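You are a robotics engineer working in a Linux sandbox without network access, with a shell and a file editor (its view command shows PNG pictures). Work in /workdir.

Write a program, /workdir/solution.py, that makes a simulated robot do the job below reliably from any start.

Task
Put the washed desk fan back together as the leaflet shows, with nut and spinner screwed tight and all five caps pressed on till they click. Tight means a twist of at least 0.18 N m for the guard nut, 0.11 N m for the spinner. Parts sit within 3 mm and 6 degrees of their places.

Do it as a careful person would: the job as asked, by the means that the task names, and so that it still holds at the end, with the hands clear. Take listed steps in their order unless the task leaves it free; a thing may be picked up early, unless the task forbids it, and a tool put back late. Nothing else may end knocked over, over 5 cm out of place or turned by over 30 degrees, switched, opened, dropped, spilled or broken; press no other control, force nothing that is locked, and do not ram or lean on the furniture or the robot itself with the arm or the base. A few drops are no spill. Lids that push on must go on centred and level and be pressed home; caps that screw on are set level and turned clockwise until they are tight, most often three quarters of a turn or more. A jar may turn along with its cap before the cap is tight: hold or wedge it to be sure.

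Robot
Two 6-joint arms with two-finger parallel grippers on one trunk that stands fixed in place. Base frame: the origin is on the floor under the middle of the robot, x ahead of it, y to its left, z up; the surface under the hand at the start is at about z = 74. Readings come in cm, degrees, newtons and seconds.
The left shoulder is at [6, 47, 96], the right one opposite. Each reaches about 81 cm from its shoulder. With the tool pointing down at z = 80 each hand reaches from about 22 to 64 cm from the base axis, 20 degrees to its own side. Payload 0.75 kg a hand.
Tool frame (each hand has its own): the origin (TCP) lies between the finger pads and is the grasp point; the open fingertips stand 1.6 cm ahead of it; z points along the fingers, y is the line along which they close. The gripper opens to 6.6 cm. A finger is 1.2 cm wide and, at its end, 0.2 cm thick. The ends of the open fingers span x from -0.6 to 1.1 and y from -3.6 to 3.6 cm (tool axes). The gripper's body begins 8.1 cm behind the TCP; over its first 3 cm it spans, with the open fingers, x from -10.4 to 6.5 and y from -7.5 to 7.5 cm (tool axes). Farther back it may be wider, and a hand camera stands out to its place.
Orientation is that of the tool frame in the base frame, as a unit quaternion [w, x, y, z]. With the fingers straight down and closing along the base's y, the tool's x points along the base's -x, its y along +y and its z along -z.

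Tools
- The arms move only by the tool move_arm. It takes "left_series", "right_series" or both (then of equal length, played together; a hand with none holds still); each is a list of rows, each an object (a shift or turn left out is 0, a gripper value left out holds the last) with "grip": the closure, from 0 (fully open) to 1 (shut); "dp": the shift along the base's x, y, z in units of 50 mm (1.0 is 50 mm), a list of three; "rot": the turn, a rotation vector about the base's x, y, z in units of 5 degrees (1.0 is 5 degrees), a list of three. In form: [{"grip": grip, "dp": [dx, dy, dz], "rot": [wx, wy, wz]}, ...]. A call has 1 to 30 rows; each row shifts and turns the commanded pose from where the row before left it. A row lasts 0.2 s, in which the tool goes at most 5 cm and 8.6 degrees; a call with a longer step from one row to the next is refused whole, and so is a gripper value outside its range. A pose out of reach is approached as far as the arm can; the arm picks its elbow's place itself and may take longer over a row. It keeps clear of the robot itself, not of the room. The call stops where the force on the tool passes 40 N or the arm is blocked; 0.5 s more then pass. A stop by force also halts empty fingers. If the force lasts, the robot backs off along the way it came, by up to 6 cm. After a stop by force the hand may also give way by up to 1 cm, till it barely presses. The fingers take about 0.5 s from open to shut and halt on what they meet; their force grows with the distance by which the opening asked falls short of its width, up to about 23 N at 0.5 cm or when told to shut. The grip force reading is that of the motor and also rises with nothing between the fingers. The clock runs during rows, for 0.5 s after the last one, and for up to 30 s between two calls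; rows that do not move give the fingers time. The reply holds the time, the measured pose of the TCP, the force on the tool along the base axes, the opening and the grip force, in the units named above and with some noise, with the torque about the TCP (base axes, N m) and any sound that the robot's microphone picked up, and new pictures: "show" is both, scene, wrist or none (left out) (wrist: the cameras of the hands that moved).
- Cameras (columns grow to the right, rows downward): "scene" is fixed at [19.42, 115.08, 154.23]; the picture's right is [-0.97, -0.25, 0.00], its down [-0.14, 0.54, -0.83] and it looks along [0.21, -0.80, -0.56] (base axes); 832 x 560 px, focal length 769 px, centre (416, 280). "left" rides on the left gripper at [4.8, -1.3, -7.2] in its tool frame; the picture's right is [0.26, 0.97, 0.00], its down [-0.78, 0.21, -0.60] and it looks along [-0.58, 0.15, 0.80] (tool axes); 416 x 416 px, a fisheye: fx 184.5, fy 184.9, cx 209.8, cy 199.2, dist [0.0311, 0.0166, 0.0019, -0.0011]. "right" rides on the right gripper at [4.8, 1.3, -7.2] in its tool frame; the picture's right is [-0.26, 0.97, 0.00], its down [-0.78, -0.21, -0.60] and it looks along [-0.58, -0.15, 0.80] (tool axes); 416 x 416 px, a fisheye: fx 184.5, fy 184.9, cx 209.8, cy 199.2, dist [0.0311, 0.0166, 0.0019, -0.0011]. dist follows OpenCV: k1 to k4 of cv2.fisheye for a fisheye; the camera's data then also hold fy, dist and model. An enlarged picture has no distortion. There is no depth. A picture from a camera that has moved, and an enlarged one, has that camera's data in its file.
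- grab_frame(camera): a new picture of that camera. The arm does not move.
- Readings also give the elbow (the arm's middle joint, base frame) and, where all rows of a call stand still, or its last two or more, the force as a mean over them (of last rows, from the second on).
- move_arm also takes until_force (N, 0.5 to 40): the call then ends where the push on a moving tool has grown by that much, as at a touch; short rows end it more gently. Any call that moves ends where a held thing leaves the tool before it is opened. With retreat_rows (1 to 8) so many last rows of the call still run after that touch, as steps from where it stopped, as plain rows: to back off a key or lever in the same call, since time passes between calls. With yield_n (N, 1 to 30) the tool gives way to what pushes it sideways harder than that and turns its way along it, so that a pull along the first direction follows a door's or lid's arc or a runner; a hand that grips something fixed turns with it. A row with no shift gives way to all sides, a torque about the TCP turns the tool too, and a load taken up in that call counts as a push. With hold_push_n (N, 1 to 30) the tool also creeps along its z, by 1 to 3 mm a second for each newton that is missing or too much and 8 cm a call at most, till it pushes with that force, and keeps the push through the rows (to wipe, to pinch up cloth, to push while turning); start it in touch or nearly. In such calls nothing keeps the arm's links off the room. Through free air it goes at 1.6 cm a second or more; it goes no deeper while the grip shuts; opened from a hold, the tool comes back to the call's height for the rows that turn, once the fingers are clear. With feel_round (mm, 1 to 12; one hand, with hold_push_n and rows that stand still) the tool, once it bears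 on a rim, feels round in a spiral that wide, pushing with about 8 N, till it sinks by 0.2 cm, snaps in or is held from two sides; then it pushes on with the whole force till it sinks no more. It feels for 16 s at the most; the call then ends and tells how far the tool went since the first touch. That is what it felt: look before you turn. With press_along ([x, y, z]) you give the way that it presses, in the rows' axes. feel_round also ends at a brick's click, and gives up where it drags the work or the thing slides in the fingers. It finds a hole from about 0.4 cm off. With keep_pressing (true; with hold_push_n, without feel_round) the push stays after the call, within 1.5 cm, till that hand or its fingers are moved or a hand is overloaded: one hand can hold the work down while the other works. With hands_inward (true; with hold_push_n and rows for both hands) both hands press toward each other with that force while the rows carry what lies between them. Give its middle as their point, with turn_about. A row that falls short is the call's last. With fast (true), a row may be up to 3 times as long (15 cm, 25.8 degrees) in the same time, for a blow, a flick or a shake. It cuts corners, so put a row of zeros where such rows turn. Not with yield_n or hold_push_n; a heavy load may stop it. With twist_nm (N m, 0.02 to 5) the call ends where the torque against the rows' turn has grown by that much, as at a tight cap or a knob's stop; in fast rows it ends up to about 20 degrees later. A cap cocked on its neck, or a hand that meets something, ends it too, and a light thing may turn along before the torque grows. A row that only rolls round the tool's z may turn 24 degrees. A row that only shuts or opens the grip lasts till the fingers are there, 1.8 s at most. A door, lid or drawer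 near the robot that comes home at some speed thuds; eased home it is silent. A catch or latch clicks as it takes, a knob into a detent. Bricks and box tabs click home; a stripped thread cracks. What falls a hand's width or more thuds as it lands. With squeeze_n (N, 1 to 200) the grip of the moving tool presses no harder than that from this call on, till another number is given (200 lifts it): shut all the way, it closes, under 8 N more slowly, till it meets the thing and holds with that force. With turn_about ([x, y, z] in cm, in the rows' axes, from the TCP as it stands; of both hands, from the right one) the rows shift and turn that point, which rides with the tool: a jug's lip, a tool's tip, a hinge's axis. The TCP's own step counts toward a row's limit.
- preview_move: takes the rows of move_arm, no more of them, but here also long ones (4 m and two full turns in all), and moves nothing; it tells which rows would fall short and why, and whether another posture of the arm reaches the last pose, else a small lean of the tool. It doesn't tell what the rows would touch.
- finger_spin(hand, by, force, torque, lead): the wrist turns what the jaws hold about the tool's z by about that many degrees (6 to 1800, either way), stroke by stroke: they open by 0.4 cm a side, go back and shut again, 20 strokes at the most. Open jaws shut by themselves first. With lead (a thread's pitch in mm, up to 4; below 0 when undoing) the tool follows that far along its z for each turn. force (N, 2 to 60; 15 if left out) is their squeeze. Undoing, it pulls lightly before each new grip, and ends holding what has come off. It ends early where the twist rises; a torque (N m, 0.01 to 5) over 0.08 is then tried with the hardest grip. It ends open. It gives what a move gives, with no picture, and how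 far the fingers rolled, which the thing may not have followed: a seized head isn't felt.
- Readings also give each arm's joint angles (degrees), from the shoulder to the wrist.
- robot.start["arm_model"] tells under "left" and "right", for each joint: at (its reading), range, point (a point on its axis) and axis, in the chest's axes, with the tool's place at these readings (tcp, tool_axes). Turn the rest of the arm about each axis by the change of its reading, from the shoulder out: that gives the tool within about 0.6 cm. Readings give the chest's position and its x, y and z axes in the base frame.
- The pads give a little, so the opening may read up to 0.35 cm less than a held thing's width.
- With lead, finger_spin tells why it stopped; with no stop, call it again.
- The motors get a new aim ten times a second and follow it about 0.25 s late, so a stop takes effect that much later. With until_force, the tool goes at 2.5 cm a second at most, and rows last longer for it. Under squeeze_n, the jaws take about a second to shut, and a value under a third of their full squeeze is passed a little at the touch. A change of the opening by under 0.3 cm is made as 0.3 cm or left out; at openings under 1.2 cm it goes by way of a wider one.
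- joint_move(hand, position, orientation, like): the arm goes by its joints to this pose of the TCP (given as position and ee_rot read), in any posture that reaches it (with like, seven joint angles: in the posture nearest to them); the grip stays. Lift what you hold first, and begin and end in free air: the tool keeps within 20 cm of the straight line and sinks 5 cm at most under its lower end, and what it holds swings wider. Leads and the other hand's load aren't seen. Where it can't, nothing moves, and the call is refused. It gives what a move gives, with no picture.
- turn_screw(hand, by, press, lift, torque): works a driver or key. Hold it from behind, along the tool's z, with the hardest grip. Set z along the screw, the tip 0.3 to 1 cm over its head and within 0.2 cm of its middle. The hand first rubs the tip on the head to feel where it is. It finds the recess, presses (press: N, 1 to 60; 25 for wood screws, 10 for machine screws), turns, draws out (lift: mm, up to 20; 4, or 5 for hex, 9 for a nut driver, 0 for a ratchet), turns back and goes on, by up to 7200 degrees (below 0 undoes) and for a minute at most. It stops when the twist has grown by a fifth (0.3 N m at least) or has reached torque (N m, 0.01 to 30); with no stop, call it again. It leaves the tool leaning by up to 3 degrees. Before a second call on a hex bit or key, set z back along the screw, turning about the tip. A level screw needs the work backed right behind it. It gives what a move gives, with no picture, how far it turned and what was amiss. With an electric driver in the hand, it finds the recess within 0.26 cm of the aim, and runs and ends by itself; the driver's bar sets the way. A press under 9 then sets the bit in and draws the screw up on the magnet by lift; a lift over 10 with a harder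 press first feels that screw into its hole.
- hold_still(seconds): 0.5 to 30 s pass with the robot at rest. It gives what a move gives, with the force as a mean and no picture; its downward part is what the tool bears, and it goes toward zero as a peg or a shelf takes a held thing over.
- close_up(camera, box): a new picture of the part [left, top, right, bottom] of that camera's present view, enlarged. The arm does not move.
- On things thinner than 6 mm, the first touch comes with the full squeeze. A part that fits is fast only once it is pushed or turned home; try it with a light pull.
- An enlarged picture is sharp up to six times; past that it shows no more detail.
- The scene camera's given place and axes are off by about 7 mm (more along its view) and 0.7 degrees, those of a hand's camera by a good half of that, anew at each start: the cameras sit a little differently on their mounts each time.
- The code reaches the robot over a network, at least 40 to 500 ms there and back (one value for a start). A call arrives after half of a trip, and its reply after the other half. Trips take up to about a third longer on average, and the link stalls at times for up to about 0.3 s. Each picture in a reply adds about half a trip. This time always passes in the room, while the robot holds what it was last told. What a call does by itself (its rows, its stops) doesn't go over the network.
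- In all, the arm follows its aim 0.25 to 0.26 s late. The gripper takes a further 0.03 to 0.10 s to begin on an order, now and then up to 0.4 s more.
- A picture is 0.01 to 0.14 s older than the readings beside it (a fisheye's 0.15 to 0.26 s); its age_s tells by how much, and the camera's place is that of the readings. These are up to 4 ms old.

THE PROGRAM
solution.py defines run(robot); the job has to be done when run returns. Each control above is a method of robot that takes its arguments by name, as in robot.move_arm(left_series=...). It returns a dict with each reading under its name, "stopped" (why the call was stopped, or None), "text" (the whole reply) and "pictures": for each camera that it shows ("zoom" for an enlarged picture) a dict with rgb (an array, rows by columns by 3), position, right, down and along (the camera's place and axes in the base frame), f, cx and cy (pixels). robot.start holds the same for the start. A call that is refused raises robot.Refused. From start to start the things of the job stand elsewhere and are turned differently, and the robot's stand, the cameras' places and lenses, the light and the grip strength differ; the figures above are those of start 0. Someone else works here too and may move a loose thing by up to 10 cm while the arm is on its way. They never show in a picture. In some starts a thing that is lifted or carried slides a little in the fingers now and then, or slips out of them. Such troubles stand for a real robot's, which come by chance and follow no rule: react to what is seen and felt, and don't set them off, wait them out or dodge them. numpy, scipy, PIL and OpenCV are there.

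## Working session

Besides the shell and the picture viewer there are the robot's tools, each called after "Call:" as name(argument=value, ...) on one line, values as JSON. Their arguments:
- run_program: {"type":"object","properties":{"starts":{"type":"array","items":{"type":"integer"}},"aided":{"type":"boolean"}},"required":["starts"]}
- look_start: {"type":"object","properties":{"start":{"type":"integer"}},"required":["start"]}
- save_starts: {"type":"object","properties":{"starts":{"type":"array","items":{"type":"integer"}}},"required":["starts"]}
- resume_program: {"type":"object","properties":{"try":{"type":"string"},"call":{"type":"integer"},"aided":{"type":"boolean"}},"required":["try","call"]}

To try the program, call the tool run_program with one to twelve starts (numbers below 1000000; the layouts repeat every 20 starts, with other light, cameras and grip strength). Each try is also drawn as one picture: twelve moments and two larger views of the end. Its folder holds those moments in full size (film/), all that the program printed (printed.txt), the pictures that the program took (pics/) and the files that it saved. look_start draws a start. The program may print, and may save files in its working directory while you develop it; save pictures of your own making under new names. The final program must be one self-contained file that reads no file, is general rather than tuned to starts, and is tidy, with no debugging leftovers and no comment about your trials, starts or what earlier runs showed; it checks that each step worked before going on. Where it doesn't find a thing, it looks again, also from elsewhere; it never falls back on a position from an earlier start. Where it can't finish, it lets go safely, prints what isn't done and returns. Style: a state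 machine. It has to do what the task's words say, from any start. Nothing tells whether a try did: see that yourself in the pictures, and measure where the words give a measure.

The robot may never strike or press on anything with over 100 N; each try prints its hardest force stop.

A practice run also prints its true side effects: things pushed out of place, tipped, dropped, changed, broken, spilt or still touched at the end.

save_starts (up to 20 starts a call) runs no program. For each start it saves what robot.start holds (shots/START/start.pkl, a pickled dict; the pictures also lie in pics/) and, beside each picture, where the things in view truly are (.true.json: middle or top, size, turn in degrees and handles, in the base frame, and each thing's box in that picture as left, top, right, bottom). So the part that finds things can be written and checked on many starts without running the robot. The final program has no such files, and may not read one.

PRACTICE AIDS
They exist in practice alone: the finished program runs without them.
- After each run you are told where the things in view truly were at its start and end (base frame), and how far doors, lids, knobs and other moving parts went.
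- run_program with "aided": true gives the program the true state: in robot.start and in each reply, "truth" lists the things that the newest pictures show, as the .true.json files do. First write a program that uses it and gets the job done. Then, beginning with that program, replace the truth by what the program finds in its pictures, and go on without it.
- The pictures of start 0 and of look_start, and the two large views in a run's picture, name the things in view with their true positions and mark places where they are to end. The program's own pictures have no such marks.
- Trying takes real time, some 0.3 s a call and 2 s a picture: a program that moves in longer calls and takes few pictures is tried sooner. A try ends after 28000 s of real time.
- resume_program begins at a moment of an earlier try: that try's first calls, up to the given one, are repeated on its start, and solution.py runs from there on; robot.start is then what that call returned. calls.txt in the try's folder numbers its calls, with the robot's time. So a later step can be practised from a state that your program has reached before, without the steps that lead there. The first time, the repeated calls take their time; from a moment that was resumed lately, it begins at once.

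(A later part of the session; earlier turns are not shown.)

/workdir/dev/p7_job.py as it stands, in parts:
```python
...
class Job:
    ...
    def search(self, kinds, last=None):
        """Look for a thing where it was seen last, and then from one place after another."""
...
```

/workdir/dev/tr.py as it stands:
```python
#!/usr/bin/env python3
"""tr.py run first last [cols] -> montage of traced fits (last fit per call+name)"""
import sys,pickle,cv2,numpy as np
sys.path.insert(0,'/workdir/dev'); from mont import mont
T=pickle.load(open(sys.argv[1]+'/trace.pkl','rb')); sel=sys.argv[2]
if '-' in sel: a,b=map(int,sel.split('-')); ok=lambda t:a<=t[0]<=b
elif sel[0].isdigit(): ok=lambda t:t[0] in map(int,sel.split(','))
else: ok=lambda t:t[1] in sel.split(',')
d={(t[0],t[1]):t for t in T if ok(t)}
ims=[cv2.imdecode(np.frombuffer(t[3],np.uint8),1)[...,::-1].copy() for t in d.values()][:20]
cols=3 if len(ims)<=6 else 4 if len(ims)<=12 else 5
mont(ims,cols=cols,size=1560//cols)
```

```bash
cd /workdir; for s in 39 57; do a=$(grep "state check 3" runs/023_start$s/notes.txt | head -1| tr -d '[' | cut -d']' -f1); b=$(grep "state find 5" runs/023_start$s/notes.txt | head -1| tr -d '[' | cut -d']' -f1); echo == $s; python3 dev/brief.py runs/023_start$s $a $b | grep -v "settle\|===" | cut -c1-170; done
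```

```text
== 39
515 fit spinner 0.99 129 [31.96 -3.29 88.99] d [-0. -0. 0.02] tilt 0.25 yaw 60.41
515 check spinner [-0. -0. 0.02] 0.25 | FAN [31.4 -3.0] -128.0 0 | T spinner [31.4 -3.0 89.7] -93.0 0 [88.9 90.5]
521 fit outline 0.67 924 [31.96 -3.29 74.08] d [0. -0. 0.] tilt 0.2 yaw 58.95 * | FAN [31.4 -3.0] -128.0 0
526 fit front_guard 0.87 1574 [52.21 -28.57 74.4] d [-0. -0. 0.] tilt 0.04 yaw -1.23 *
526 plan front guard lean 10.0 strain [0.12 0.17] stretch [46.67 50.57] [array([-3. 45. 16.]) array([2. 66. -11.])]
531 fit front_guard 0.78 1356 [52.19 -28.57 74.41] d [-0.01 0. 0.01] tilt 0.14 yaw -1.25
534 grip front guard 3.06 32.4
538 fit front_guard 0.71 1075 [51.79 -28.74 77.05] d [0.01 0.04 0.05] tilt 0.72 yaw -1.34
544 fit front_guard 0.63 1112 [32.05 -3.15 91.05] d [0. -0. -0.] tilt 0.07 yaw 58.78 *
546 fit outline 0.5 768 [31.85 -3.47 74.16] d [-0.01 -0.02 0.] tilt 1.34 yaw 59.39 *
548 fit outline 0.47 778 [31.99 -3.28 74.15] d [0. -0.01 -0.] tilt 0.2 yaw 58.39 * | FAN [31.4 -3.0] -128.0 0
552 fit front_guard 0.62 1112 [32.08 -3.17 90.33] d [0. -0. -0.] tilt 0.25 yaw 59.59 *
557 fit front_guard 0.62 1115 [32.04 -3.27 89.5] d [0. -0. 0.] tilt 0.33 yaw 59.42 * | FAN [31.4 -3.0] -128.0 0 | T front guard [31.5 -3.0 91.8] -31.0 0 [89.3 94.2]
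558 lower 0.0 [-0.17 -0.26 -0.29 0.49] [-4.5 -7.6 -1.8]
561 fit front_guard 0.66 1120 [31.88 -3.42 88.35] d [-0. -0. -0.] tilt 0.67 yaw 59.67 * | FAN [31.4 -3.0] -128.0 0 | T front guard [31.3 -3.1 90.6] -30.0 1 [88.1 93.1]
563 lower 0.0 [-0.07 -0.11 -0.03 0.18] [-2.2 -4.6 0.5]
566 fit front_guard 0.64 1122 [31.93 -3.31 87.71] d [-0. 0. 0.] tilt 0.04 yaw 59.64 * | FAN [31.4 -3.0] -128.0 0 | T front guard [31.4 -3.0 90.0] -30.0 0 [87.6 92.3]
571 fit front_guard 0.68 1339 [31.94 -3.32 87.69] d [-0. -0. -0.] tilt 0.16 yaw 59.51 *
571 check front guard [-0.06 -0.07 -0.04] 0.16 | FAN [31.4 -3.0] -128.0 0 | T front guard [31.4 -3.0 89.9] -30.0 0 [87.6 92.3]
== 57
495 fit spinner 0.98 130 [30.64 -9.41 88.96] d [-0. -0.01 0.05] tilt 0.08 yaw 56.58
495 check spinner [-0. -0.01 0.05] 0.08 | FAN [30.8 -9.0] 159.0 0 | T spinner [30.8 -9.0 89.7] -71.0 0 [88.9 90.5]
501 fit outline 0.65 912 [30.62 -9.34 74.04] d [-0. -0. 0.] tilt 0.56 yaw 61.94 * | FAN [30.8 -9.0] 159.0 0
506 fit front_guard 0.86 1564 [50.2 -35. 74.29] d [0. 0. 0.] tilt 0.01 yaw -4.36 *
506 plan front guard lean 6.0 strain [0.05 0.08] stretch [44.12 46.44] [array([-1. 45. 11.]) array([2. 65. -17.])]
511 fit front_guard 0.79 1350 [50.21 -34.96 74.31] d [0.01 0.04 0.02] tilt 0.06 yaw -4.3
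514 grip front guard 3.06 32.5
518 fit front_guard 0.74 1145 [50.01 -35.05 77.12] d [0.05 0.04 0.01] tilt 0.51 yaw -4.36
524 fit front_guard 0.73 1145 [30.72 -9.51 91.36] d [-0. 0.01 0.02] tilt 0.12 yaw 61.81
526 fit outline 0.54 725 [30.67 -9.3 74.04] d [-0. 0. 0.] tilt 0.3 yaw -28.09 *
528 fit outline 0.54 725 [30.67 -9.33 74.04] d [-0. 0. -0.] tilt 0.14 yaw -28.32 * | FAN [30.8 -9.0] 159.0 0
532 fit front_guard 0.72 1145 [30.73 -9.31 90.05] d [-0.01 -0.01 -0.02] tilt 0.09 yaw 61.91
538 fit front_guard 0.72 1145 [30.71 -9.35 89.35] d [-0. 0. 0.02] tilt 0.06 yaw 61.55 | FAN [30.8 -9.0] 159.0 0 | T front guard [30.8 -8.9 91.7] -28.0 0 [89.2 94.1]
539 lower 0.0 [0.03 0.03 -0.1 0.19] [2.1 3.7 3.3]
542 fit front_guard 0.74 1140 [30.7 -9.36 88.41] d [-0.01 -0.03 -0.03] tilt 1.25 yaw 61.73 | FAN [30.8 -9.0] 159.0 0 | T front guard [30.9 -8.9 90.7] -28.0 1 [88.1 93.3]
544 lower 0.0 [-0.02 0.04 0.01 0.05] [1.9 2.8 4.1]
547 fit front_guard 0.73 1136 [30.67 -9.29 87.65] d [0. 0.02 0.] tilt 0.31 yaw 61.72 | FAN [30.8 -9.0] 159.0 0 | T front guard [30.8 -8.9 89.9] -28.0 0 [87.6 92.3]
552 fit front_guard 0.74 1316 [30.68 -9.29 87.67] d [-0. 0.06 0.03] tilt 0.22 yaw 61.79
552 check front guard [-0. 0.06 0.03] 0.22 | FAN [30.8 -9.0] 159.0 0 | T front guard [30.8 -8.9 89.9] -28.0 0 [87.6 92.3]
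```

```bash
cd /workdir; cat > dev/pr.py <<'E'
import sys,re
for run in sys.argv[1:]:
    out=''
    for l in open(run+'/notes.txt'):
        l=re.sub(r'\s+',' ',l).replace('[ ','[').replace(' ]',']')
        if '=== state insert' in l and int(l.split()[4])>4: out+='\n  '+l.split()[4]+': '
        if '=== state press' in l: out+='P '
        if 'snap' in l: out+='SNAP '
        m=re.search(r'\] press (\d+) \[(\S+) (\S+) (\S+)\] \[\S+ \S+ (\S+)\]',l)
        if m: out+=f'{m[4]}@{float(m[5]):.0f} '
        m=re.search(r'\] check \w+ cap \[(\S+) (\S+) (\S+)\] (\S+)',l)
        if m: out+=f'=> {m[3]} t{m[4]}'
    print(run[-2:],out)
E
python3 dev/pr.py runs/023_start{42,26,51,33,21,23}; python3 dev/brief.py runs/023_start21 128 147 | cut -c1-180|grep -v settle; python3 dev/brief.py runs/023_start20 100 135 | cut -c1-150|grep -v settle;  python3 dev/tr.py runs/023_start20 115-135
```

```text
42 
  5: P 0.01@3 SNAP -0.1@8 -0.11@14 -0.12@14 => 0.02 t0.36
  6: P -0.03@5 SNAP -0.15@7 -0.16@11 -0.17@11 => -0.02 t0.14
  7: P 0.01@-0 -0.01@6 SNAP -0.12@7 -0.13@15 => -0.01 t0.29
  8: P 0.09@3 -0.08@6 -0.1@11 -0.12@14 SNAP -0.16@20 => 0.02 t0.23
  9: P SNAP -0.06@-2 -0.09@9 -0.1@14 -0.1@18 => 0.13 t0.21
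26 
  5: P 0.06@1 SNAP 0.04@2 0.03@11 0.02@11 => 0.05 t1.29
  6: P 0.11@-1 -0.@6 SNAP -0.08@14 -0.09@18 => -0.05 t0.32
  7: P 0.03@4 SNAP -0.07@6 -0.1@12 -0.11@17 => 0.04 t0.21
  8: P 0.05@7 0.04@6 SNAP -0.05@6 -0.06@11 => 0.07 t0.4
  9: P -0.01@3 -0.02@3 -0.04@10 SNAP -0.11@13 => -0.01 t0.2
51 
  5: P 0.01@3 -0.09@5 SNAP -0.15@12 -0.16@14 => 0.05 t0.11
  6: P -0.02@1 -0.04@6 SNAP -0.16@8 -0.17@16 => 0.1 t0.23
  7: P -0.03@3 -0.07@5 SNAP -0.17@7 -0.18@13 => -0.03 t0.12
  8: P 0.@3 -0.11@6 SNAP -0.16@12 -0.17@16 => -0.01 t0.38
  9: P -0.07@-0 -0.1@10 SNAP -0.17@10 -0.17@15 => -0.01 t0.07
33 
  5: P 0.07@5 -0.04@4 -0.05@12 -0.07@16 SNAP -0.12@21 => 0.01 t0.08
  6: P 0.01@-0 -0.06@6 SNAP -0.12@10 -0.12@16 => 0.03 t0.13
  7: P 0.02@-1 -0.03@6 SNAP -0.15@13 -0.15@13 => -0.04 t0.11
  8: P 0.01@6 -0.01@4 -0.05@11 -0.06@15 -0.06@15 SNAP -0.11@26 => 0.08 t0.29
  9: P -0.02@0 -0.04@4 SNAP -0.11@7 -0.14@13 => 0.03 t0.08
21 
  5: P 0.02@3 -0.@8 SNAP -0.09@6 -0.09@18 => 0.05 t0.12
  6: P 0.04@4 -0.@4 SNAP -0.12@7 -0.12@15 => 0.03 t0.17
  7: P 0.06@5 SNAP -0.04@5 -0.06@10 -0.06@14 => 0.03 t0.31
  8: P 0.08@0 SNAP -0.09@7 -0.1@14 -0.11@17 => 0.05 t0.05
  9: P -0.04@3 -0.06@7 SNAP -0.14@10 -0.18@18 => -0.02 t0.04
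23 
  5: P -0.02@6 -0.07@6 -0.11@12 SNAP -0.16@13 => 0.01 t0.23
  6: P 0.06@3 SNAP -0.08@5 -0.11@13 -0.12@15 => -0.01 t0.09
  7: P 0.07@5 SNAP -0.07@4 -0.09@13 -0.1@17 => 0.03 t0.08
  8: P -0.01@3 -0.03@8 SNAP -0.13@10 -0.14@18 => 0.02 t0.17
  9: P -0.01@5 -0.04@8 SNAP -0.15@13 -0.16@19 => 0.03 t0.03
129 fit rear_guard 0.87 783 [36.88 2.03 86.19] d [-0. 0.01 -0.03] tilt 0.47 yaw 60.79
133 fit rear_guard 0.86 786 [36.89 1.92 84.64] d [0.01 0.01 -0.01] tilt 0.29 yaw 60.88 | FAN [36.6 2.1] -120.0 0 | T rear guard [36.6 2.0 87.1] -120.0 0 [84.6 89.7]
134 lower 0.0 [0.13 0.02 0.06 0.24] [-4.6 6.2 0.5]
137 fit rear_guard 0.81 774 [36.97 1.82 84.37] d [-0.04 -0.13 0.32] tilt 2.26 yaw 61.18 | FAN [36.6 2.1] -120.0 0 | T rear guard [36.7 2.0 86.8] -120.0 2 [83.9 89.8]
138 lower 0.12 [-0.01 0.06 -0.04 0.24] [-3.3 3.8 -0.8]
139 lower 0.0 [-0.01 0.04 -0.02 0.13] [2.5 -1.2 1.5]
142 fit rear_guard 0.83 762 [36.88 1.9 84.15] d [0.02 -0.07 0.19] tilt 3.0 yaw 60.82 | FAN [36.6 2.1] -120.0 0 | T rear guard [36.7 2.1 86.7] -120.0 3 [83.6 89.7]
143 lower 0.22 [0.1 0.12 -0.13 0.35] [3.6 -2.5 1.3]
144 lower 0.0 [0.13 0.11 -0.1 0.62] [4.5 -5.4 0.2]
147 fit rear_guard 0.8 752 [36.89 1.91 84.34] d [-0.1 -0.13 0.45] tilt 5.88 yaw 61.1 | FAN [36.6 2.1] -120.0 0 | T rear guard [36.7 2.2 86.8] -120.0 6 [83.4 90.3]
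147 Trouble the rear guard does not go on
104 fit rear_guard 0.91 1006 [57.46 32.63 74.38] d [-0. -0.06 -0.03] tilt 0.1 yaw 90.16
108 grip rear guard 0.42 32.8
112 fit rear_guard 0.9 799 [56.94 32.67 76.95] d [-0.42 -0.07 -0.15] tilt 1.4 yaw 87.13
112 === state carry 0 t 231.7
118 fit rear_guard 0.82 807 [39.92 3.2 91.19] d [-0.01 0.03 -0.06] tilt 0.85 yaw 65.08
120 fit motor 0.36 732 [36.06 11.76 74.09] d [0. -0. 0.] tilt 0.12 yaw -115.03 *
120 Trouble the fan is not where it was
121 FAN [36.1 11.6] -115.0 0 | T rear guard [40.0 3.0 93.6] -115.0 1 [90.9 96.3]
121 === state recover 0 t 242.8
126 fit rear_guard 0.83 806 [39.07 4.08 94.19] d [0.03 0.01 -0.03] tilt 2.04 yaw 65.08
126 === state carry 0 t 249.0
130 fit rear_guard 0.81 808 [40.1 2.82 91.24] d [-0.01 0. -0.01] tilt 0.37 yaw 65.06
132 fit motor 0.38 742 [36.06 11.76 74.08] d [0. -0. -0.] tilt 0.12 yaw -114.59 *
132 Trouble the fan is not where it was
133 FAN [36.1 11.6] -115.0 0 | T rear guard [40.2 2.6 93.6] -115.0 0 [91.0 96.2]
133 === state recover 0 t 252.7
135 === state put_back 0 t 257.8
```

View /tmp/m.png

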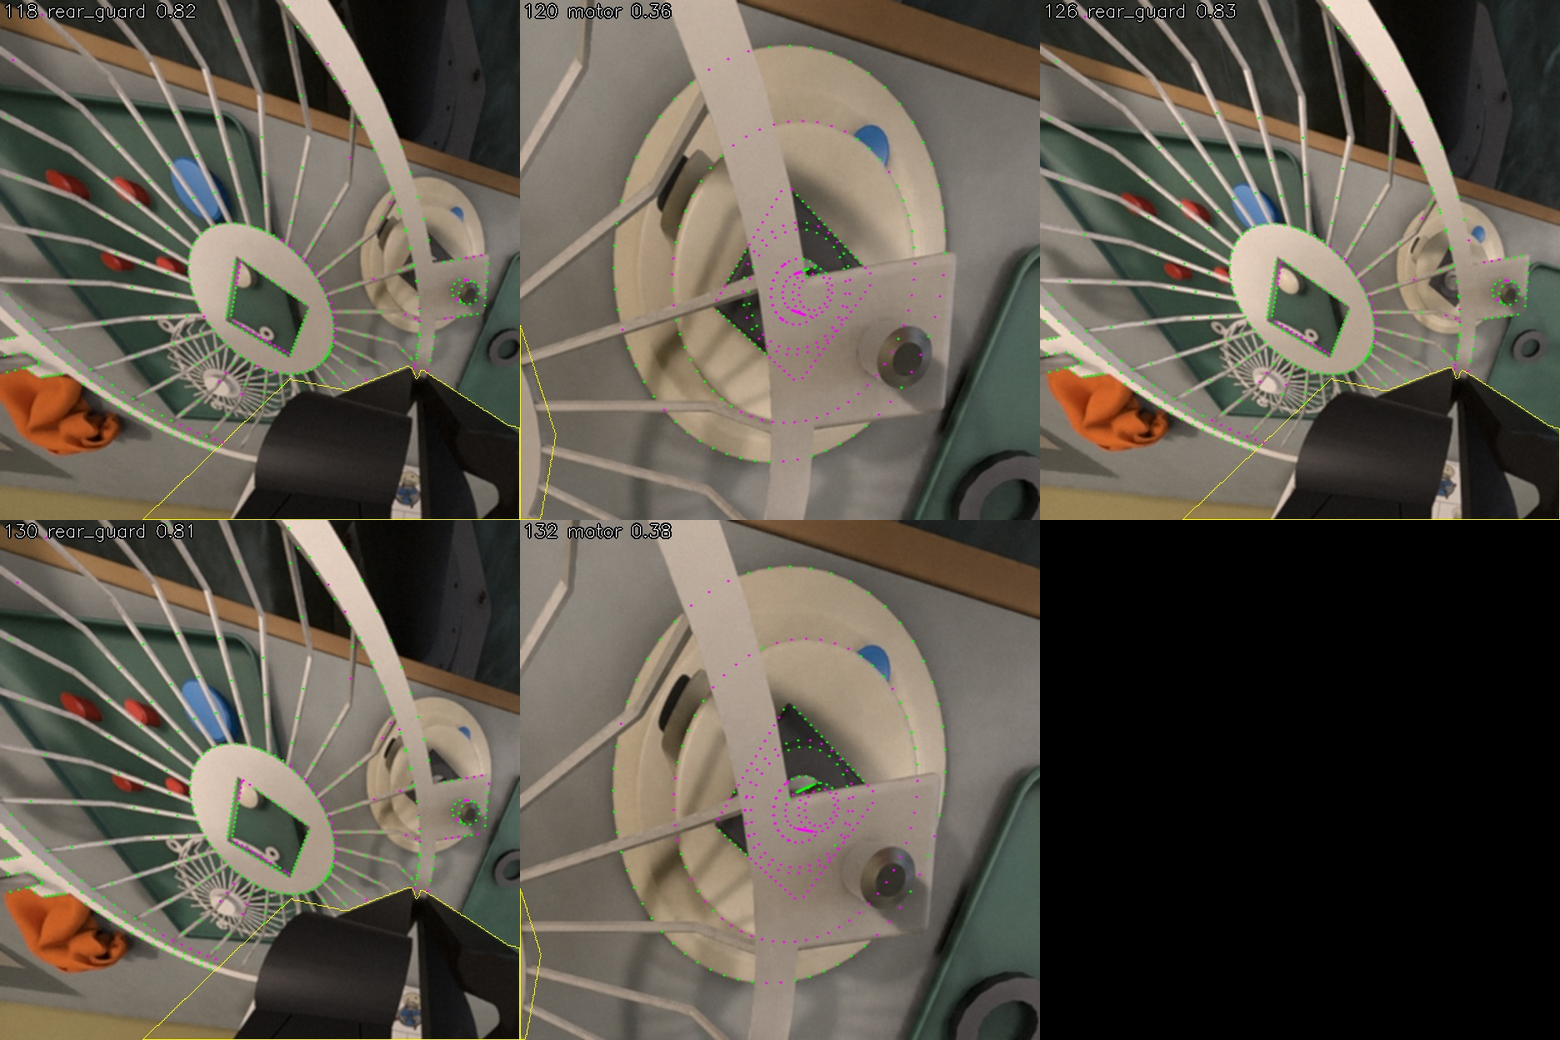

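```bash
cd /workdir/dev && wc -l p*.py && cat p7_job.py
```

```text
  107 p1_geom.py
  319 p2_vision.py
  226 p3_arm.py
  278 p4_parts.py
  154 p5_eye.py
  217 p6_hand.py
  462 p7_job.py
   13 pr.py
 1776 total


# ---------------------------------------------------------------- the job

class Job:
    """The state machine. Each state is a method that returns the name of the next one.

    fan is the pose of the fan, and places holds those of loose parts. Of the part in work, origin is where
    it lay, target is its place in the fan's axes but for the height, and height is where it was seen last.
    """

    TRIES = 7

    def __init__(self, robot):
        self.link = Link(robot)
        self.left, self.right = self.hands = [Hand(self.link, side) for side in ("left", "right")]
        self.hand = self.left
        self.done = self.troubles = 0
        self.places = {}
        self.fan, self.fan_in_reach = None, False
        self.grasp = self.origin = self.target = self.height = self.gauge = None

    @property
    def step(self):
        return STEPS[min(self.done, len(STEPS) - 1)]

    def over(self, height):
        """The pose of the part at this height over its place on the fan."""
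        return (self.fan @ self.target).shifted(UP * height)

    def obstacles(self):
        """What a travelling hand keeps clear of."""
        found = [[0, 0, TABLE + 2.5, 1e3]]
        if self.fan:
            shut = self.step.fan is SHUT_FAN or (self.step.part is FRONT_GUARD and not self.hand.part)
            found.append([*self.fan(UP * (18.8 if shut else 16)), 10.7])
        return found + [column for part, place in self.places.items() for column in standing(part, place)]

    def neighbours(self, part):
        """What stands in the way of a hand that takes this part or puts it down."""
        things = {**self.places, self.step.fan: self.fan}
        return [[0, 0, TABLE, 1e3]] + [c for other, at in things.items() if other is not part for c in standing(other, at)]

    def use(self, hand):
        """Get the other hand out of the way of this one."""
        if hand is not self.hand:
            self.hand.park(self.obstacles())
            self.hand = hand
        return hand

    def by_distance(self, place):
        return sorted(self.hands, key=lambda hand: hand.distance(place.p))

    # -- looking

    def search(self, kinds, last=None):
        """Look for a thing where it was seen last, and then from one place after another."""
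        hand, part = self.hand, kinds[0]
        spread = [(28, 38), (30, 48), (48, 50), (55, 38), (12, 44), (65, 48)]
        first = 0 if not part.key else 1 if part.floor > TABLE else 2
        views = [Pose(hand_axes(hand.inward * a, 0), hand.chain.shoulder + toward(hand.inward * a) * reach + UP * 4)
                 for a, reach in spread[first:] + spread[:first]]
        if last:
            views.insert(0, hand.eye.viewpoint(last(UP * part.height * 0.7), 24, 0, 0))
        if hand.opening < hand.span - 0.5:
            hand.set_jaws(hand.span)
        for view in views:
            hand.go(view, self.obstacles())
            hand.synchronise()
            fit = hand.eye.find(kinds, last if view is views[0] else None)
            if fit:
                return fit
        raise NotFound(part)

    def locate_fan(self):
        """Find the fan anew, with or without the part in work."""
        kinds = list(dict.fromkeys(step.fan for step in STEPS[self.done:self.done + 2]))
        self.fan = self.search(kinds, self.fan).upright.squared_with(self.fan)
        truth('fan motor')  #dev

    def watch_fan(self, slack=(0.3, 0.3, 0.1, 0.3, 0.3, 2), behind=None):
        fit = self.hand.eye.sight(self.step.fan.outline, self.fan, slack, behind, least=0.42)
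        if not fit:
            raise Trouble("the fan is not where it was")
        self.fan = fit.upright

    def watch_part(self, slack=(0.15, 0.15, 0.12, 1, 1)):
        """The fit of the part on the fan, or None."""
        part = self.step.part
        fit = self.hand.eye.sight(part.outline, self.over(self.height), [*slack, 2 if part.key else 0], least=0.45)
        if fit:
            self.height = fit.upright.p[2] - self.fan.p[2]
        return fit

    def fitted_place(self):
        fit = self.watch_part()
        if not fit:
            raise Trouble(f"the {self.step.part.name} is not on the fan")
        return fit.upright

    def sits(self, place, height):
        """Whether the part at this pose is square on its place, and no higher up than this."""
        off = self.over(height).inv() @ place
        turned = self.step.part.key and abs(wrap(off.yaw, 90)) > 5
        return off.p[2] < 0 and norm(off.p[:2]) < 0.6 and off.tilt < 5 and not turned

    def hold_is_good(self):
        return self.hand.measure_load() and (self.grasp @ self.hand.load).tilt < 12

    def check_hold(self):
        if not self.hold_is_good():
            raise Trouble(f"the {self.step.part.name} has slipped in the fingers")

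    # -- states: getting ready

    def survey(self):
        """Calibrate each arm on a guard and on the motor."""
        for hand in self.hands:
            hand.synchronise()
        calibration = Calibration(self.hands)
        for hand, guard in ((self.right, FRONT_GUARD), (self.left, REAR_GUARD)):
            self.use(hand)
            for part, views in ((guard, ((35, 25), (-35, 20), (0, -5))), (MOTOR, ((-30, 15), (0, 35), (30, 20)))):
                fit = self.search([part], self.places.get(part))
                self.places[part] = fit.upright
                calibration.add(hand, fit)
                for swing, lean in views:
                    middle = self.places[part](UP * part.height / 2)
                    hand.go(hand.eye.viewpoint(middle, 23, swing, lean), self.obstacles())
                    fit = hand.eye.find([part], self.places[part])
                    if fit:
                        self.places[part] = fit.upright
                        calibration.add(hand, fit)
                self.places[part], agreeing = calibration.solve()
            if agreeing < 4:
                raise Trouble(f"the views of the {hand.side} hand do not agree")
        self.fan = self.places.pop(MOTOR)
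        truth('fan motor', 'rear guard', 'front guard')  #dev
        return "bring_fan"

    def working_place(self):
        """A free spot on the table, with a free way to it, where both hands reach the fan with ease."""
        hand, fan = self.hand, self.fan.p
        hand.go(hand.eye.viewpoint(fan - [10, 0, 0], 30, 0, -5), self.obstacles())
        plan = Plan(hand.eye.wide(), hand.camera, TABLE)
        rgb = cv2.GaussianBlur(plan.rgb, (0, 0), 1.0)
        away = level_distance(plan.PLACES, fan)
        table = np.median(rgb[plan.seen & (abs(away - 8.5) < 1)], 0)
        taken = ((greenness(rgb) > greenness(table) + 0.12) | (redness(rgb) > redness(table) + 0.18)
                 | (blueness(rgb) > blueness(table) + 0.3) | (brightness(rgb) < brightness(table) - 1.0) | ~plan.seen)
        room = ndimage.distance_transform_edt(~taken | (away < 8.5)) * plan.CELL
        cells, here = np.indices(room.shape), np.reshape(np.unravel_index(away.argmin(), away.shape), (2, 1, 1))
        on_the_way = np.min([ndimage.map_coordinates(room, here + share * (cells - here), order=0)
                             for share in np.linspace(0.1, 0.9, 9)], 0)
        reach = np.maximum(self.left.distance(plan.PLACES), self.right.distance(plan.PLACES) + 6)
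        cost = np.maximum(reach, 58) + 0.1 * away - 0.2 * np.minimum(room, 11)
        cost[(room < 8.1) | (on_the_way < 7.6) | (away > 25)] = np.inf
        best = np.unravel_index(cost.argmin(), cost.shape)
        im = plan.rgb.astype(np.uint8); im[taken] //= 2; cv2.circle(im, (int(best[1]), int(best[0])), 29, (255, 0, 0)); cv2.imwrite('place.png', im[::-1, ::-1, ::-1])  #dev
        return plan.PLACES[best] + UP * fan[2]

    def bring_fan(self):
        """Slide the motor by its neck to the working place."""
        hand = self.use(self.by_distance(self.fan)[0])
        spot = self.working_place()
        goal = Pose(turn_z(self.right.outward(spot)), spot)
        grasp, self.fan, goal = hand.plan(MOTOR, [self.fan, goal], self.neighbours(MOTOR))
        hand.go((self.fan @ grasp).shifted(UP * 4), self.obstacles())
        self.watch_fan()
        hand.settle(self.fan @ grasp, within=0.1)
        hand.grip(MOTOR, self.fan)
        goal.p[2] = self.fan.p[2]
        hand.glide(goal @ hand.load.inv(), 0.3, free=False, load=3 * UP + 2 * unit(goal.p - self.fan.p))
        note('carry', hand.held.p, goal.p, hand.reading('force'), hand.opening); truth('fan motor')  #dev
        hand.glide(goal @ hand.load.inv(), 0.3, free=False)
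        self.fan = hand.held.levelled(UP * 11)
        hand.release(6)
        hand.rise(4)
        self.watch_fan([0.4, 0.4, 0.1, 0.5, 0.5, 6])
        truth('fan motor')  #dev
        if level_distance(self.fan.p, spot) > 2:
            raise Trouble("the fan did not come along")
        self.fan_in_reach = True
        return "find"

    # -- states: putting a part on

    def find(self):
        """Find the part with the hand on its side, or else with the other one."""
        part = self.step.part
        last = self.places.get(part)
        hands = self.by_distance(last) if last else self.hands if part in (NUT, ROTOR) else self.hands[::-1]
        for hand in hands:
            self.use(hand)
            with suppress(NotFound):
                self.places[part] = self.search([part], last).upright
                return "take"
        raise NotFound(part)

    def take(self):
        """Pick the part up with a grasp that also suits its place on the fan."""
        hand, step, part = self.hand, self.step, self.step.part
        seat = self.fan @ Pose(p=step.pin + UP * step.seat)
        self.grasp, place, seat = hand.plan(part, [self.places[part], seat], self.neighbours(part))
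        self.target, self.height = self.fan.inv() @ seat.shifted(-UP * step.seat), step.rest
        self.gauge, self.link.clicked = Gauge(step.twist), False
        hand.set_jaws(part.width + 1.5)
        hand.go((place @ self.grasp).shifted(UP * 3.5), self.obstacles())
        slack = [0.3, 0.3, 0.2, 0.5, 0.5, 2] if part.key else [0.15, 0.15, 0.15, 0.2, 0.2, 0]
        fit = hand.eye.sight(part.outline, place, slack)
        if not fit:
            raise Trouble(f"the {part.name} is not where it was")
        hand.settle(fit.upright @ self.grasp, within=0.08)
        hand.grip(part, fit.upright)
        if self.places.pop(part).p[2] < TABLE + 3:
            self.origin = fit.upright
        hand.rise(3)
        self.check_hold()
        return "carry"

    def carry(self):
        """Bring the part over the fan, and see exactly where it has to go. A part that hides that waits aside."""
        hand, step, part = self.hand, self.step, self.step.part
        hover = self.over(max(step.entry + 2, 17.3)) @ hand.load.inv()
        ahead = heading(hover.R[:, 1]) - 90
        aside = {REAR_GUARD: 11.5 * toward(ahead - 60), ROTOR: 11.5 * toward(ahead - 80 * hand.inward)}
        hand.go(hand.nudged(hover, aside.get(part, 0)), self.obstacles())
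        self.check_hold()
        behind = hand.held(part.hull * (0.35 if part.key else 1))
        self.watch_fan(behind=behind)
        slack = [0.1, 0.1, 0.03, 0.1, 0.1, 1 if part.key else 0]
        fit = hand.eye.sight(step.guide, self.fan @ Pose(p=step.pin), slack, behind, least=0.4)
        if not fit:
            raise Trouble(f"the place of the {part.name} is not to be seen")
        self.fan = fit.upright @ Pose(p=step.pin).inv()
        truth('fan motor')  #dev
        if part in aside:
            hand.glide(self.over(17) @ hand.load.inv())
        return "insert"

    def insert(self):
        """Let the part down onto its guide, stirring it if it catches, and let go."""
        hand, step, part = self.hand, self.step, self.step.part
        hand.glide(self.over(step.entry + (1.9 if part is REAR_GUARD else 1.0)) @ hand.load.inv(), 0.6)
        self.check_hold()
        hand.settle(self.over(step.entry + 0.3), hand.load, part.key)
        self.check_hold(); truth(part, 'fan motor')  #dev
        inside = self.over(max(step.entry - 0.5, step.rest))
        for stir in (0, 0.12, 0.22):
            if stir:
                hand.lower(inside, 4, stir)
            hand.lower(inside, 2)
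            self.check_hold()
            truth(part, 'fan motor')  #dev
            if hand.held.p[2] < inside.p[2] + 0.17:
                break
        else:
            raise Trouble(f"the {part.name} does not go on")
        if hand.held.p[2] > self.over(step.rest + 0.3).p[2]:
            hand.glide(self.over(step.rest + 0.2) @ hand.load.inv(), 0.3, free=False)
            hand.lower(self.over(step.rest), 2)
            hand.measure_load(); truth(part, 'fan motor')  #dev
        hand.release(1.4)
        hand.rise(2.5)
        return step.fastening or "check"

    # -- states: fastening

    def reach_to_turn(self):
        """Bring the hand over the part. Returns the grasp, and the azimuths between which it turns with ease."""
        hand, step, part = self.hand, self.step, self.step.part
        outward, points, obstacles = hand.outward(self.fan.p), hand.points(part.width + 0.6), self.neighbours(part)

        def worth(option):
            grasp, half = option
            poses = (Pose(turn_z(outward + swing), self.over(step.seat).p) @ grasp for swing in (-half, -45, 0, 45, half))
            return half / 10 - max(hand.strain(pose, points, obstacles) for pose in poses)

        grasp, half = max(((grasp, half) for grasp in part.grasps[:8] for half in range(45, 86, 10)), key=worth)
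        note('screw', hand.side, hand.distance(self.fan.p), angle_between(grasp.axis, -UP), half, worth((grasp, half)))  #dev
        hand.set_jaws(part.width + 1.4)
        hand.go(Pose(turn_z(outward + half), self.over(self.height + 2.5).p) @ grasp, self.obstacles())
        return grasp, outward + half, outward - half

    def stroke(self, grasp, start, stops):
        """Grip the part at the azimuth start and turn it clockwise, with a pause at each of the stops."""
        hand, step = self.hand, self.step
        if abs(wrap(hand.azimuth - start)) > 5:
            hand.swing(self.over(self.height), grasp, start, 8.4)
        place = self.follow_part()
        goal = Pose(turn_z(start), place.p) @ grasp
        if norm(goal.p - hand.tool.p) > 0.2:
            hand.settle(goal, within=0.1)
        hand.grip(step.part, place)
        push = 3 if self.height > step.rest - 0.3 or step.part is NUT else 0
        for azimuth in stops:
            hand.swing(place, grasp, azimuth, 6, free=False, load=-push * UP)
            yield hand.twist

    def follow_part(self):
        """The place of the part on the fan's axis. The fan may have crept along with it."""
        place = self.fitted_place()
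        self.fan = Pose(self.fan.R, place.p - UP * self.height)
        return place

    def screw(self):
        """Turn the part clockwise, stroke by stroke, till it is down and tight."""
        step, nearest = self.step, self.by_distance(self.fan)[0]
        if nearest is not self.hand:
            self.use(nearest)
            self.locate_fan()
        grasp, start, end = self.reach_to_turn()
        for _ in range(45):
            twists = enumerate(self.stroke(grasp, start, [(start + end) / 2, end]))
            tight = any(self.gauge.passed(stop, twist) for stop, twist in twists)
            note('stroke', _, self.height, self.hand.held.p - self.over(self.height).p); truth(step.part, 'fan motor')  #dev
            self.hand.release(1.6)
            if tight:
                self.hand.rise(2.5)
                self.follow_part()
                return "check"
            if _ % 8 == 7: snapshot(self, 'screw')  #dev
        raise Trouble(f"the {step.part.name} does not get tight")

    def align(self):
        """Turn the fan on by its tight nut, till no pin points away from the right hand."""
        for _ in range(3):
            self.locate_fan()
            angle = (self.fan.yaw - self.right.outward(self.fan.p) - 4) % 90
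            note('align', angle)  #dev
            if not 12 < angle < 82:
                break
            grasp, start, end = self.reach_to_turn()
            list(self.stroke(grasp, start, [max(start - angle, end)]))
            self.hand.release(1.6)
            self.hand.rise(2.5)
        return "proceed"

    def press(self):
        """Press the cap firmly with the tips of the shut fingers, and ever harder till it has clicked."""
        hand, step, part = self.hand, self.step, self.step.part
        top = self.fitted_place()(UP * part.height)
        tips = grasp_pose(top, hand.azimuth, angle_between(hand.tool.axis, -UP))
        tips = tips.shifted(top - tips([0.82, 0, 1.6]))
        hand.set_jaws(0)
        hand.settle(tips.shifted(UP * 0.3), within=0.1)
        way = -UP - 0.015 * self.fan.R @ step.pin
        for force in range(4, 29, 4):
            miss = hand.miss(tips, Pose()) * [1, 1, force == 4, 0]
            hand.check(hand.follow(hand.fine_steps(Pose(), [miss] * 3, 0), free=False, load=force * way, relax=False))
            note('press', force, hand.tool.p - tips.p, hand.reading('force'), hand.opening); truth(step.part, 'fan motor')  #dev
            if self.link.clicked and force >= 16:
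                break
        hand.follow([hand.q], free=False)
        hand.rise(1.5)
        hand.set_jaws(part.width + 1.5)
        if not self.link.clicked:
            raise Trouble(f"the {part.name} does not click")
        return "check"

    def check(self):
        """See that the part sits on its seat."""
        step = self.step
        self.height = step.seat
        fit = self.watch_part()
        if fit: note('check', step.part.name, fit.upright.p - self.over(step.seat).p, fit.place.tilt); truth(step.part, 'fan motor')  #dev
        if not (fit and self.sits(fit.place, step.seat + 0.2)):
            raise Trouble(f"the {step.part.name} does not sit in its place")
        if step.part is SPINNER:
            self.locate_fan()
        return "align" if step.part is NUT else "proceed"

    def proceed(self):
        self.done, self.troubles, self.target = self.done + 1, 0, None
        return "find" if self.done < len(STEPS) else "finish"

    def finish(self):
        self.hand.park(self.obstacles())
        print("The fan is together.")
        return "done"

    # -- states: after trouble

    def after(self, trouble):
        print(f"Trouble: {trouble}.")
        note('Trouble', trouble); self.link.call('grab_frame', camera='scene'); truth('fan motor', self.step.part)  #dev
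        self.troubles += 1
        return "recover" if self.troubles < self.TRIES else "give_up"

    def recover(self):
        """Get the hand clear. It keeps hold of a part only where that would fall."""
        hand, part = self.hand, self.hand.part
        if part is MOTOR:
            self.fan = hand.held.levelled(UP * 11)
        elif part and not hand.holds(part):
            self.places[part] = Pose(p=[*hand.held.p[:2], part.floor])
        if part in (None, MOTOR) or not hand.holds(part) or self.sits(hand.held, self.step.entry - 0.2):
            hand.release(1.2)
        hand.rise(3)
        hand.synchronise()
        if hand.part:
            return "carry" if self.troubles % 2 and self.hold_is_good() else "put_back"
        return "survey" if not self.fan else "inspect" if self.done < len(STEPS) else "finish"

    def put_back(self):
        """Lay the part down where it was taken from, to take it anew."""
        hand, part = self.hand, self.hand.part
        goal = self.origin @ self.grasp
        goal = goal.shifted(UP * (self.origin.p[2] + 0.15 - (goal @ hand.load)(part.hull)[:, 2].min()))
        hand.go(goal.shifted(UP * 2), self.obstacles())
        hand.glide(goal, 0.3, free=False)
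        hand.release(1.4)
        hand.rise(3)
        self.places[part], self.target = self.origin, None
        return "inspect"

    def inspect(self):
        """See where the fan is and whether the part is on it, and go on from there."""
        hand, step = self.hand, self.step
        self.locate_fan()
        if not self.fan_in_reach:
            return "bring_fan"
        fit = self.target and self.watch_part([0.3, 0.3, 0.4, 3, 3])
        if not fit or fit.share < 0.6:
            return "find"
        self.places[step.part] = fit.upright
        if not self.sits(fit.place, step.rest + 0.2):
            return "take"
        del self.places[step.part]
        if step.fastening == "press":
            grasp, place = hand.plan(step.part, [fit.upright], self.neighbours(step.part))
            hand.go((place @ grasp).shifted(UP * 2.5), self.obstacles())
        return step.fastening or "check"

    def give_up(self):
        """Let go safely, get clear and tell what is left."""
        if self.hand.part:
            with suppress(Trouble):
                self.recover()
        if self.hand.part:
            with suppress(Trouble):
                self.put_back()
        with suppress(Trouble):
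            self.hand.release(1.2)
            self.hand.park(self.obstacles())
        print("Not done:", ", ".join(step.part.name for step in STEPS[self.done:]) or "getting the hand clear")
        return "done"


def run(robot):
    job, state = restore(BLOB, Spy(robot)) if BLOB else (Job(Spy(robot)), "survey")
    try:
        while state != "done":
            snapshot(job, state)
            if STOP and (job.done, state) == STOP: break
            try:
                state = getattr(job, state)()
            except Trouble as trouble:
                state = job.after(trouble)
    except Exception:
        traceback.print_exc()
    save()
```

```bash
cd /workdir/dev && cat p6_hand.py
```

```text
# ---------------------------------------------------------------- handling

def surface(corners):
    """Points all over the convex body with these corners."""
    steps = np.linspace(0, 0.5, 3)[:, None, None, None]
    return np.unique((corners[:, None] * steps + corners[None] * (1 - steps)).reshape(-1, 3), axis=0)


def standing(part, place):
    """The columns of a part at this place."""
    return [[*place(column[:3]), column[3]] for column in part.columns]


def gaps(points, obstacles):
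    """How far each point keeps from obstacles, which are columns: x, y, top, radius."""
    obstacles = np.array(obstacles)
    beside = level_distance(points[:, None], obstacles[:, :3]) - obstacles[:, 3]
    return np.maximum(beside, points[:, None, 2] - obstacles[:, 2]).min(1)


class Hand(Arm):
    """An arm with its camera and the part that it holds: load is that part's pose in the tool's axes."""

    def __init__(self, link, side):
        super().__init__(link, side)
        self.eye = Eye(self)
        self.span = self.opening
        self.inward = -np.sign(self.chain.shoulder[1])
        self.part = self.load = None

    @property
    def held(self):
        return self.tool @ self.load

    @property
    def azimuth(self):
        return heading(self.tool.R[:, 1]) - 90

    def outward(self, point):
        return heading(point - self.chain.shoulder)

    def distance(self, point):
        return level_distance(point, self.chain.shoulder)

    def points(self, opening):
        """Points all over the hand and its camera, in the tool's axes."""
        camera = self.mount(box((-0.85, 0.85), (-0.85, 0.85), (-1.8, 0)))
        return np.vstack([surface(piece) for piece in [*hand_pieces(opening), camera]])

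    # -- choosing a grasp

    def strain(self, pose, points, obstacles):
        """How awkward a pose is: by the stretch of the arm, a rolled or straight wrist and a lack of room."""
        stretch = self.chain.stretch(pose)
        if stretch > EASY_STRETCH + 4 or abs(wrap(heading(pose.R[:, 1]) - 90 - self.outward(pose.p))) > 130:
            return np.inf
        q = self.chain.posture(pose)
        wanted = np.minimum(0.15 + 0.1 * (1.6 - points[:, 2]), 1.2)
        lack = (wanted - gaps(pose(points), obstacles)).max()
        return norm([max(stretch - EASY_STRETCH + 3, 0) / 2, q[3] / 35, max(25 - q[4], 0) / 3, q[5] / 70,
                     max(lack, 0) / 0.2, angle_between(pose.axis, -UP) / 40]) ** 2

    def plan(self, part, places, obstacles):
        """The grasp that suits all these places of a part best, and each place turned as it suits that grasp."""
        points = self.points(part.width + 0.6)

        def alike(place):
            if part.key:
                return [place @ Pose(turn_z(angle)) for angle in range(0, 360, 90)]
            return [Pose(turn_z(self.outward(place.p) + swing), place.p) for swing in range(-90, 91, 15)]

        def easiest(place, grasp):
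            return min(((self.strain(one @ grasp, points, obstacles), one) for one in alike(place)), key=lambda x: x[0])

        options = [(grasp, *zip(*(easiest(place, grasp) for place in places))) for grasp in part.grasps]
        grasp, strains, turned = min(options, key=lambda option: sum(option[1]))
        note('   plan', part.name, 'lean', angle_between(grasp.axis, -UP), 'strain', np.array(strains), 'stretch', np.array([self.chain.stretch(t @ grasp) for t in turned]), [self.chain.posture(t @ grasp)[3:].round() for t in turned])  #dev
        if not np.isfinite(sum(strains)):
            raise Trouble(f"the {part.name} is out of the {self.side} hand's reach")
        return grasp, *turned

    # -- moving

    def nudged(self, pose, by):
        """The pose shifted, and drawn in where the arm would stretch too far."""
        limit = np.clip(self.chain.stretch(pose), EASY_STRETCH, EASY_STRETCH + 2) + 0.5
        pose = pose.shifted(by)
        for _ in range(int(norm(by) / 0.3)):
            if self.chain.stretch(pose) > limit:
                pose = pose.shifted(-0.3 * toward(self.outward(pose.p)))
        return pose

    def raised(self, pose, height):
        return self.nudged(pose, UP * max(height - pose.p[2], 0))

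    def go(self, goal, obstacles):
        """Travel to goal, as high up as it takes to pass the obstacles."""
        points = self.points(self.opening)
        if self.part:
            points = np.vstack([points, self.load(surface(self.part.hull))])
        for height in TABLE + np.arange(6, 31, 2):
            up, over = self.raised(self.tool, height), self.raised(goal, height)
            way = np.linspace(self.chain.posture(up), self.chain.posture(over), 14)
            if all(gaps(self.chain.pose(q)(points), obstacles).min() > 1.0 for q in way):
                break
        if norm(up.p - self.tool.p) > 0.1:
            self.glide(up, 1.5, relax=False)
        self.travel(over)
        if norm(over.p - goal.p) > 0.1:
            self.glide(goal, 1.5)

    def park(self, obstacles):
        self.go(Pose(hand_axes(0, 0), self.chain.shoulder + [32, 0, 6]), obstacles)

    def rise(self, by):
        self.glide(self.nudged(self.tool, UP * by), 0.6, free=False)

    def fine_steps(self, body, moves, key):
        """Joint readings for small moves (x, y, z, turn) of a body that rides with the tool.

        The shoulder lifts or lowers it and the wrist does the rest, while friction holds the waist and the elbow.
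        """
        tool, jacobian = self.chain.links(self.q + self.offset)
        shifts = jacobian[:3] + np.radians(np.cross(jacobian[3:].T, tool.R @ body.p)).T
        used = np.vstack([shifts, np.radians(jacobian[5]) * key]) * [0, 1, 0, 1, 1, 1]
        wanted = np.multiply(moves, [1, 1, 1, np.radians(key)])
        return self.q + wanted @ np.linalg.solve(used @ used.T + 0.002 * np.eye(4), used)

    def miss(self, goal, body):
        now = self.tool @ body
        return np.r_[goal.p - now.p, wrap(goal.yaw - now.yaw)]

    def settle(self, goal, body=Pose(), key=0.0, within=0.06):
        """Bring a body that rides with the tool exactly to goal, through free air."""
        self.glide((goal @ body.inv()).shifted(UP * 0.03), 0.6)
        for _ in range(4):
            miss = self.miss(goal, body)
            note('      settle', -miss, angle_between((self.tool @ body).axis, goal.axis))  #dev
            miss[2] *= abs(miss[2]) > 0.12
            if norm(miss[:3]) + abs(miss[3]) * np.radians(key) < within:
                break
            self.check(self.follow(self.fine_steps(body, [0.85 * miss], key)))

    def lower(self, goal, push, stir=0.0):
        """Let the held part down to goal with a push of so many newtons, or stir it round where it is."""
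        miss = self.miss(goal, self.load)
        if stir:
            moves = [[*(miss[:2] + stir * way[:2]), 0, miss[3]] for way in [*toward(np.arange(11) * 36.0), np.zeros(3)]]
        else:
            moves = [miss * [0.7, 0.7, share, 0.7] for share in np.linspace(0.2, 1, 5)]
        self.check(self.follow(self.fine_steps(self.load, moves, self.part.key), free=False, load=-push * UP))
        note('      lower', stir, -self.miss(goal, self.load), self.reading('force'))  #dev

    def swing(self, place, grasp, azimuth, pace, **options):
        """Swing the hand round an upright part to this azimuth, by pace degrees a row."""
        start, q, path = self.azimuth, self.q + self.offset, []
        outward = self.outward(place.p)
        angle = wrap(azimuth - outward) - wrap(start - outward)
        for now in np.linspace(start, start + angle, int(abs(angle) / pace) + 2)[1:]:
            q = self.chain.solve(Pose(turn_z(now), place.p) @ grasp, q)
            path.append(q - self.offset)
        self.check(self.follow(path, relax=False, **options))

    # -- holding

    def set_jaws(self, opening, **options):
        self.check(self.send([self.aim] * 2, grip=float(np.clip(1 - opening / self.span, 0, 1)), **options))

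    def holds(self, part):
        return part.width - 0.4 < self.opening < part.width + 0.35

    def grip(self, part, place, squeeze=200):
        """Shut the jaws on a part that lies at place."""
        self.set_jaws(0, squeeze_n=squeeze)
        note('   grip', part.name, self.opening, self.reading('finger_force'))  #dev
        if not self.holds(part):
            raise Trouble(f"the jaws did not close on the {part.name}")
        self.part, self.load = part, self.tool.inv() @ place

    def release(self, by=0.8):
        self.part = self.load = None
        self.set_jaws(self.opening + by)

    def measure_load(self):
        """See how the part lies in the fingers. Returns whether it is still there."""
        part = self.part
        slack = [0.3, 0.3, 0.5, 4, 4, 2] if part.key else [0.15, 0.15, 0.15, 2, 2, 0]
        fit = self.holds(part) and self.eye.sight(part.outline, self.held, slack)
        if fit:
            self.load = self.tool.inv() @ fit.place
        return bool(fit)

    @property
    def twist(self):
        """The torque (N m) about the upright with which the hand turns clockwise."""
        axis = self.read_pose().axis
        return float(self.reading("wrist_torque") @ axis / axis[2])


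class Gauge:
    """Tells when a twist has surely passed a mark, from readings at a few places of each stroke.

    What is read at the same place while the thread runs freely is the friction of the joints.
    """

    def __init__(self, mark):
        self.mark, self.excess = mark, 0.0
        self.idle = defaultdict(partial(list, [0.0, 0.0]))

    def passed(self, place, twist):
        self.excess = max(self.excess + twist - np.median(self.idle[place]) - self.mark, 0)
        note('      twist', place, twist, np.median(self.idle[place]), self.excess)  #dev
        if not self.excess:
            self.idle[place].append(twist)
        return self.excess > 0.2
```

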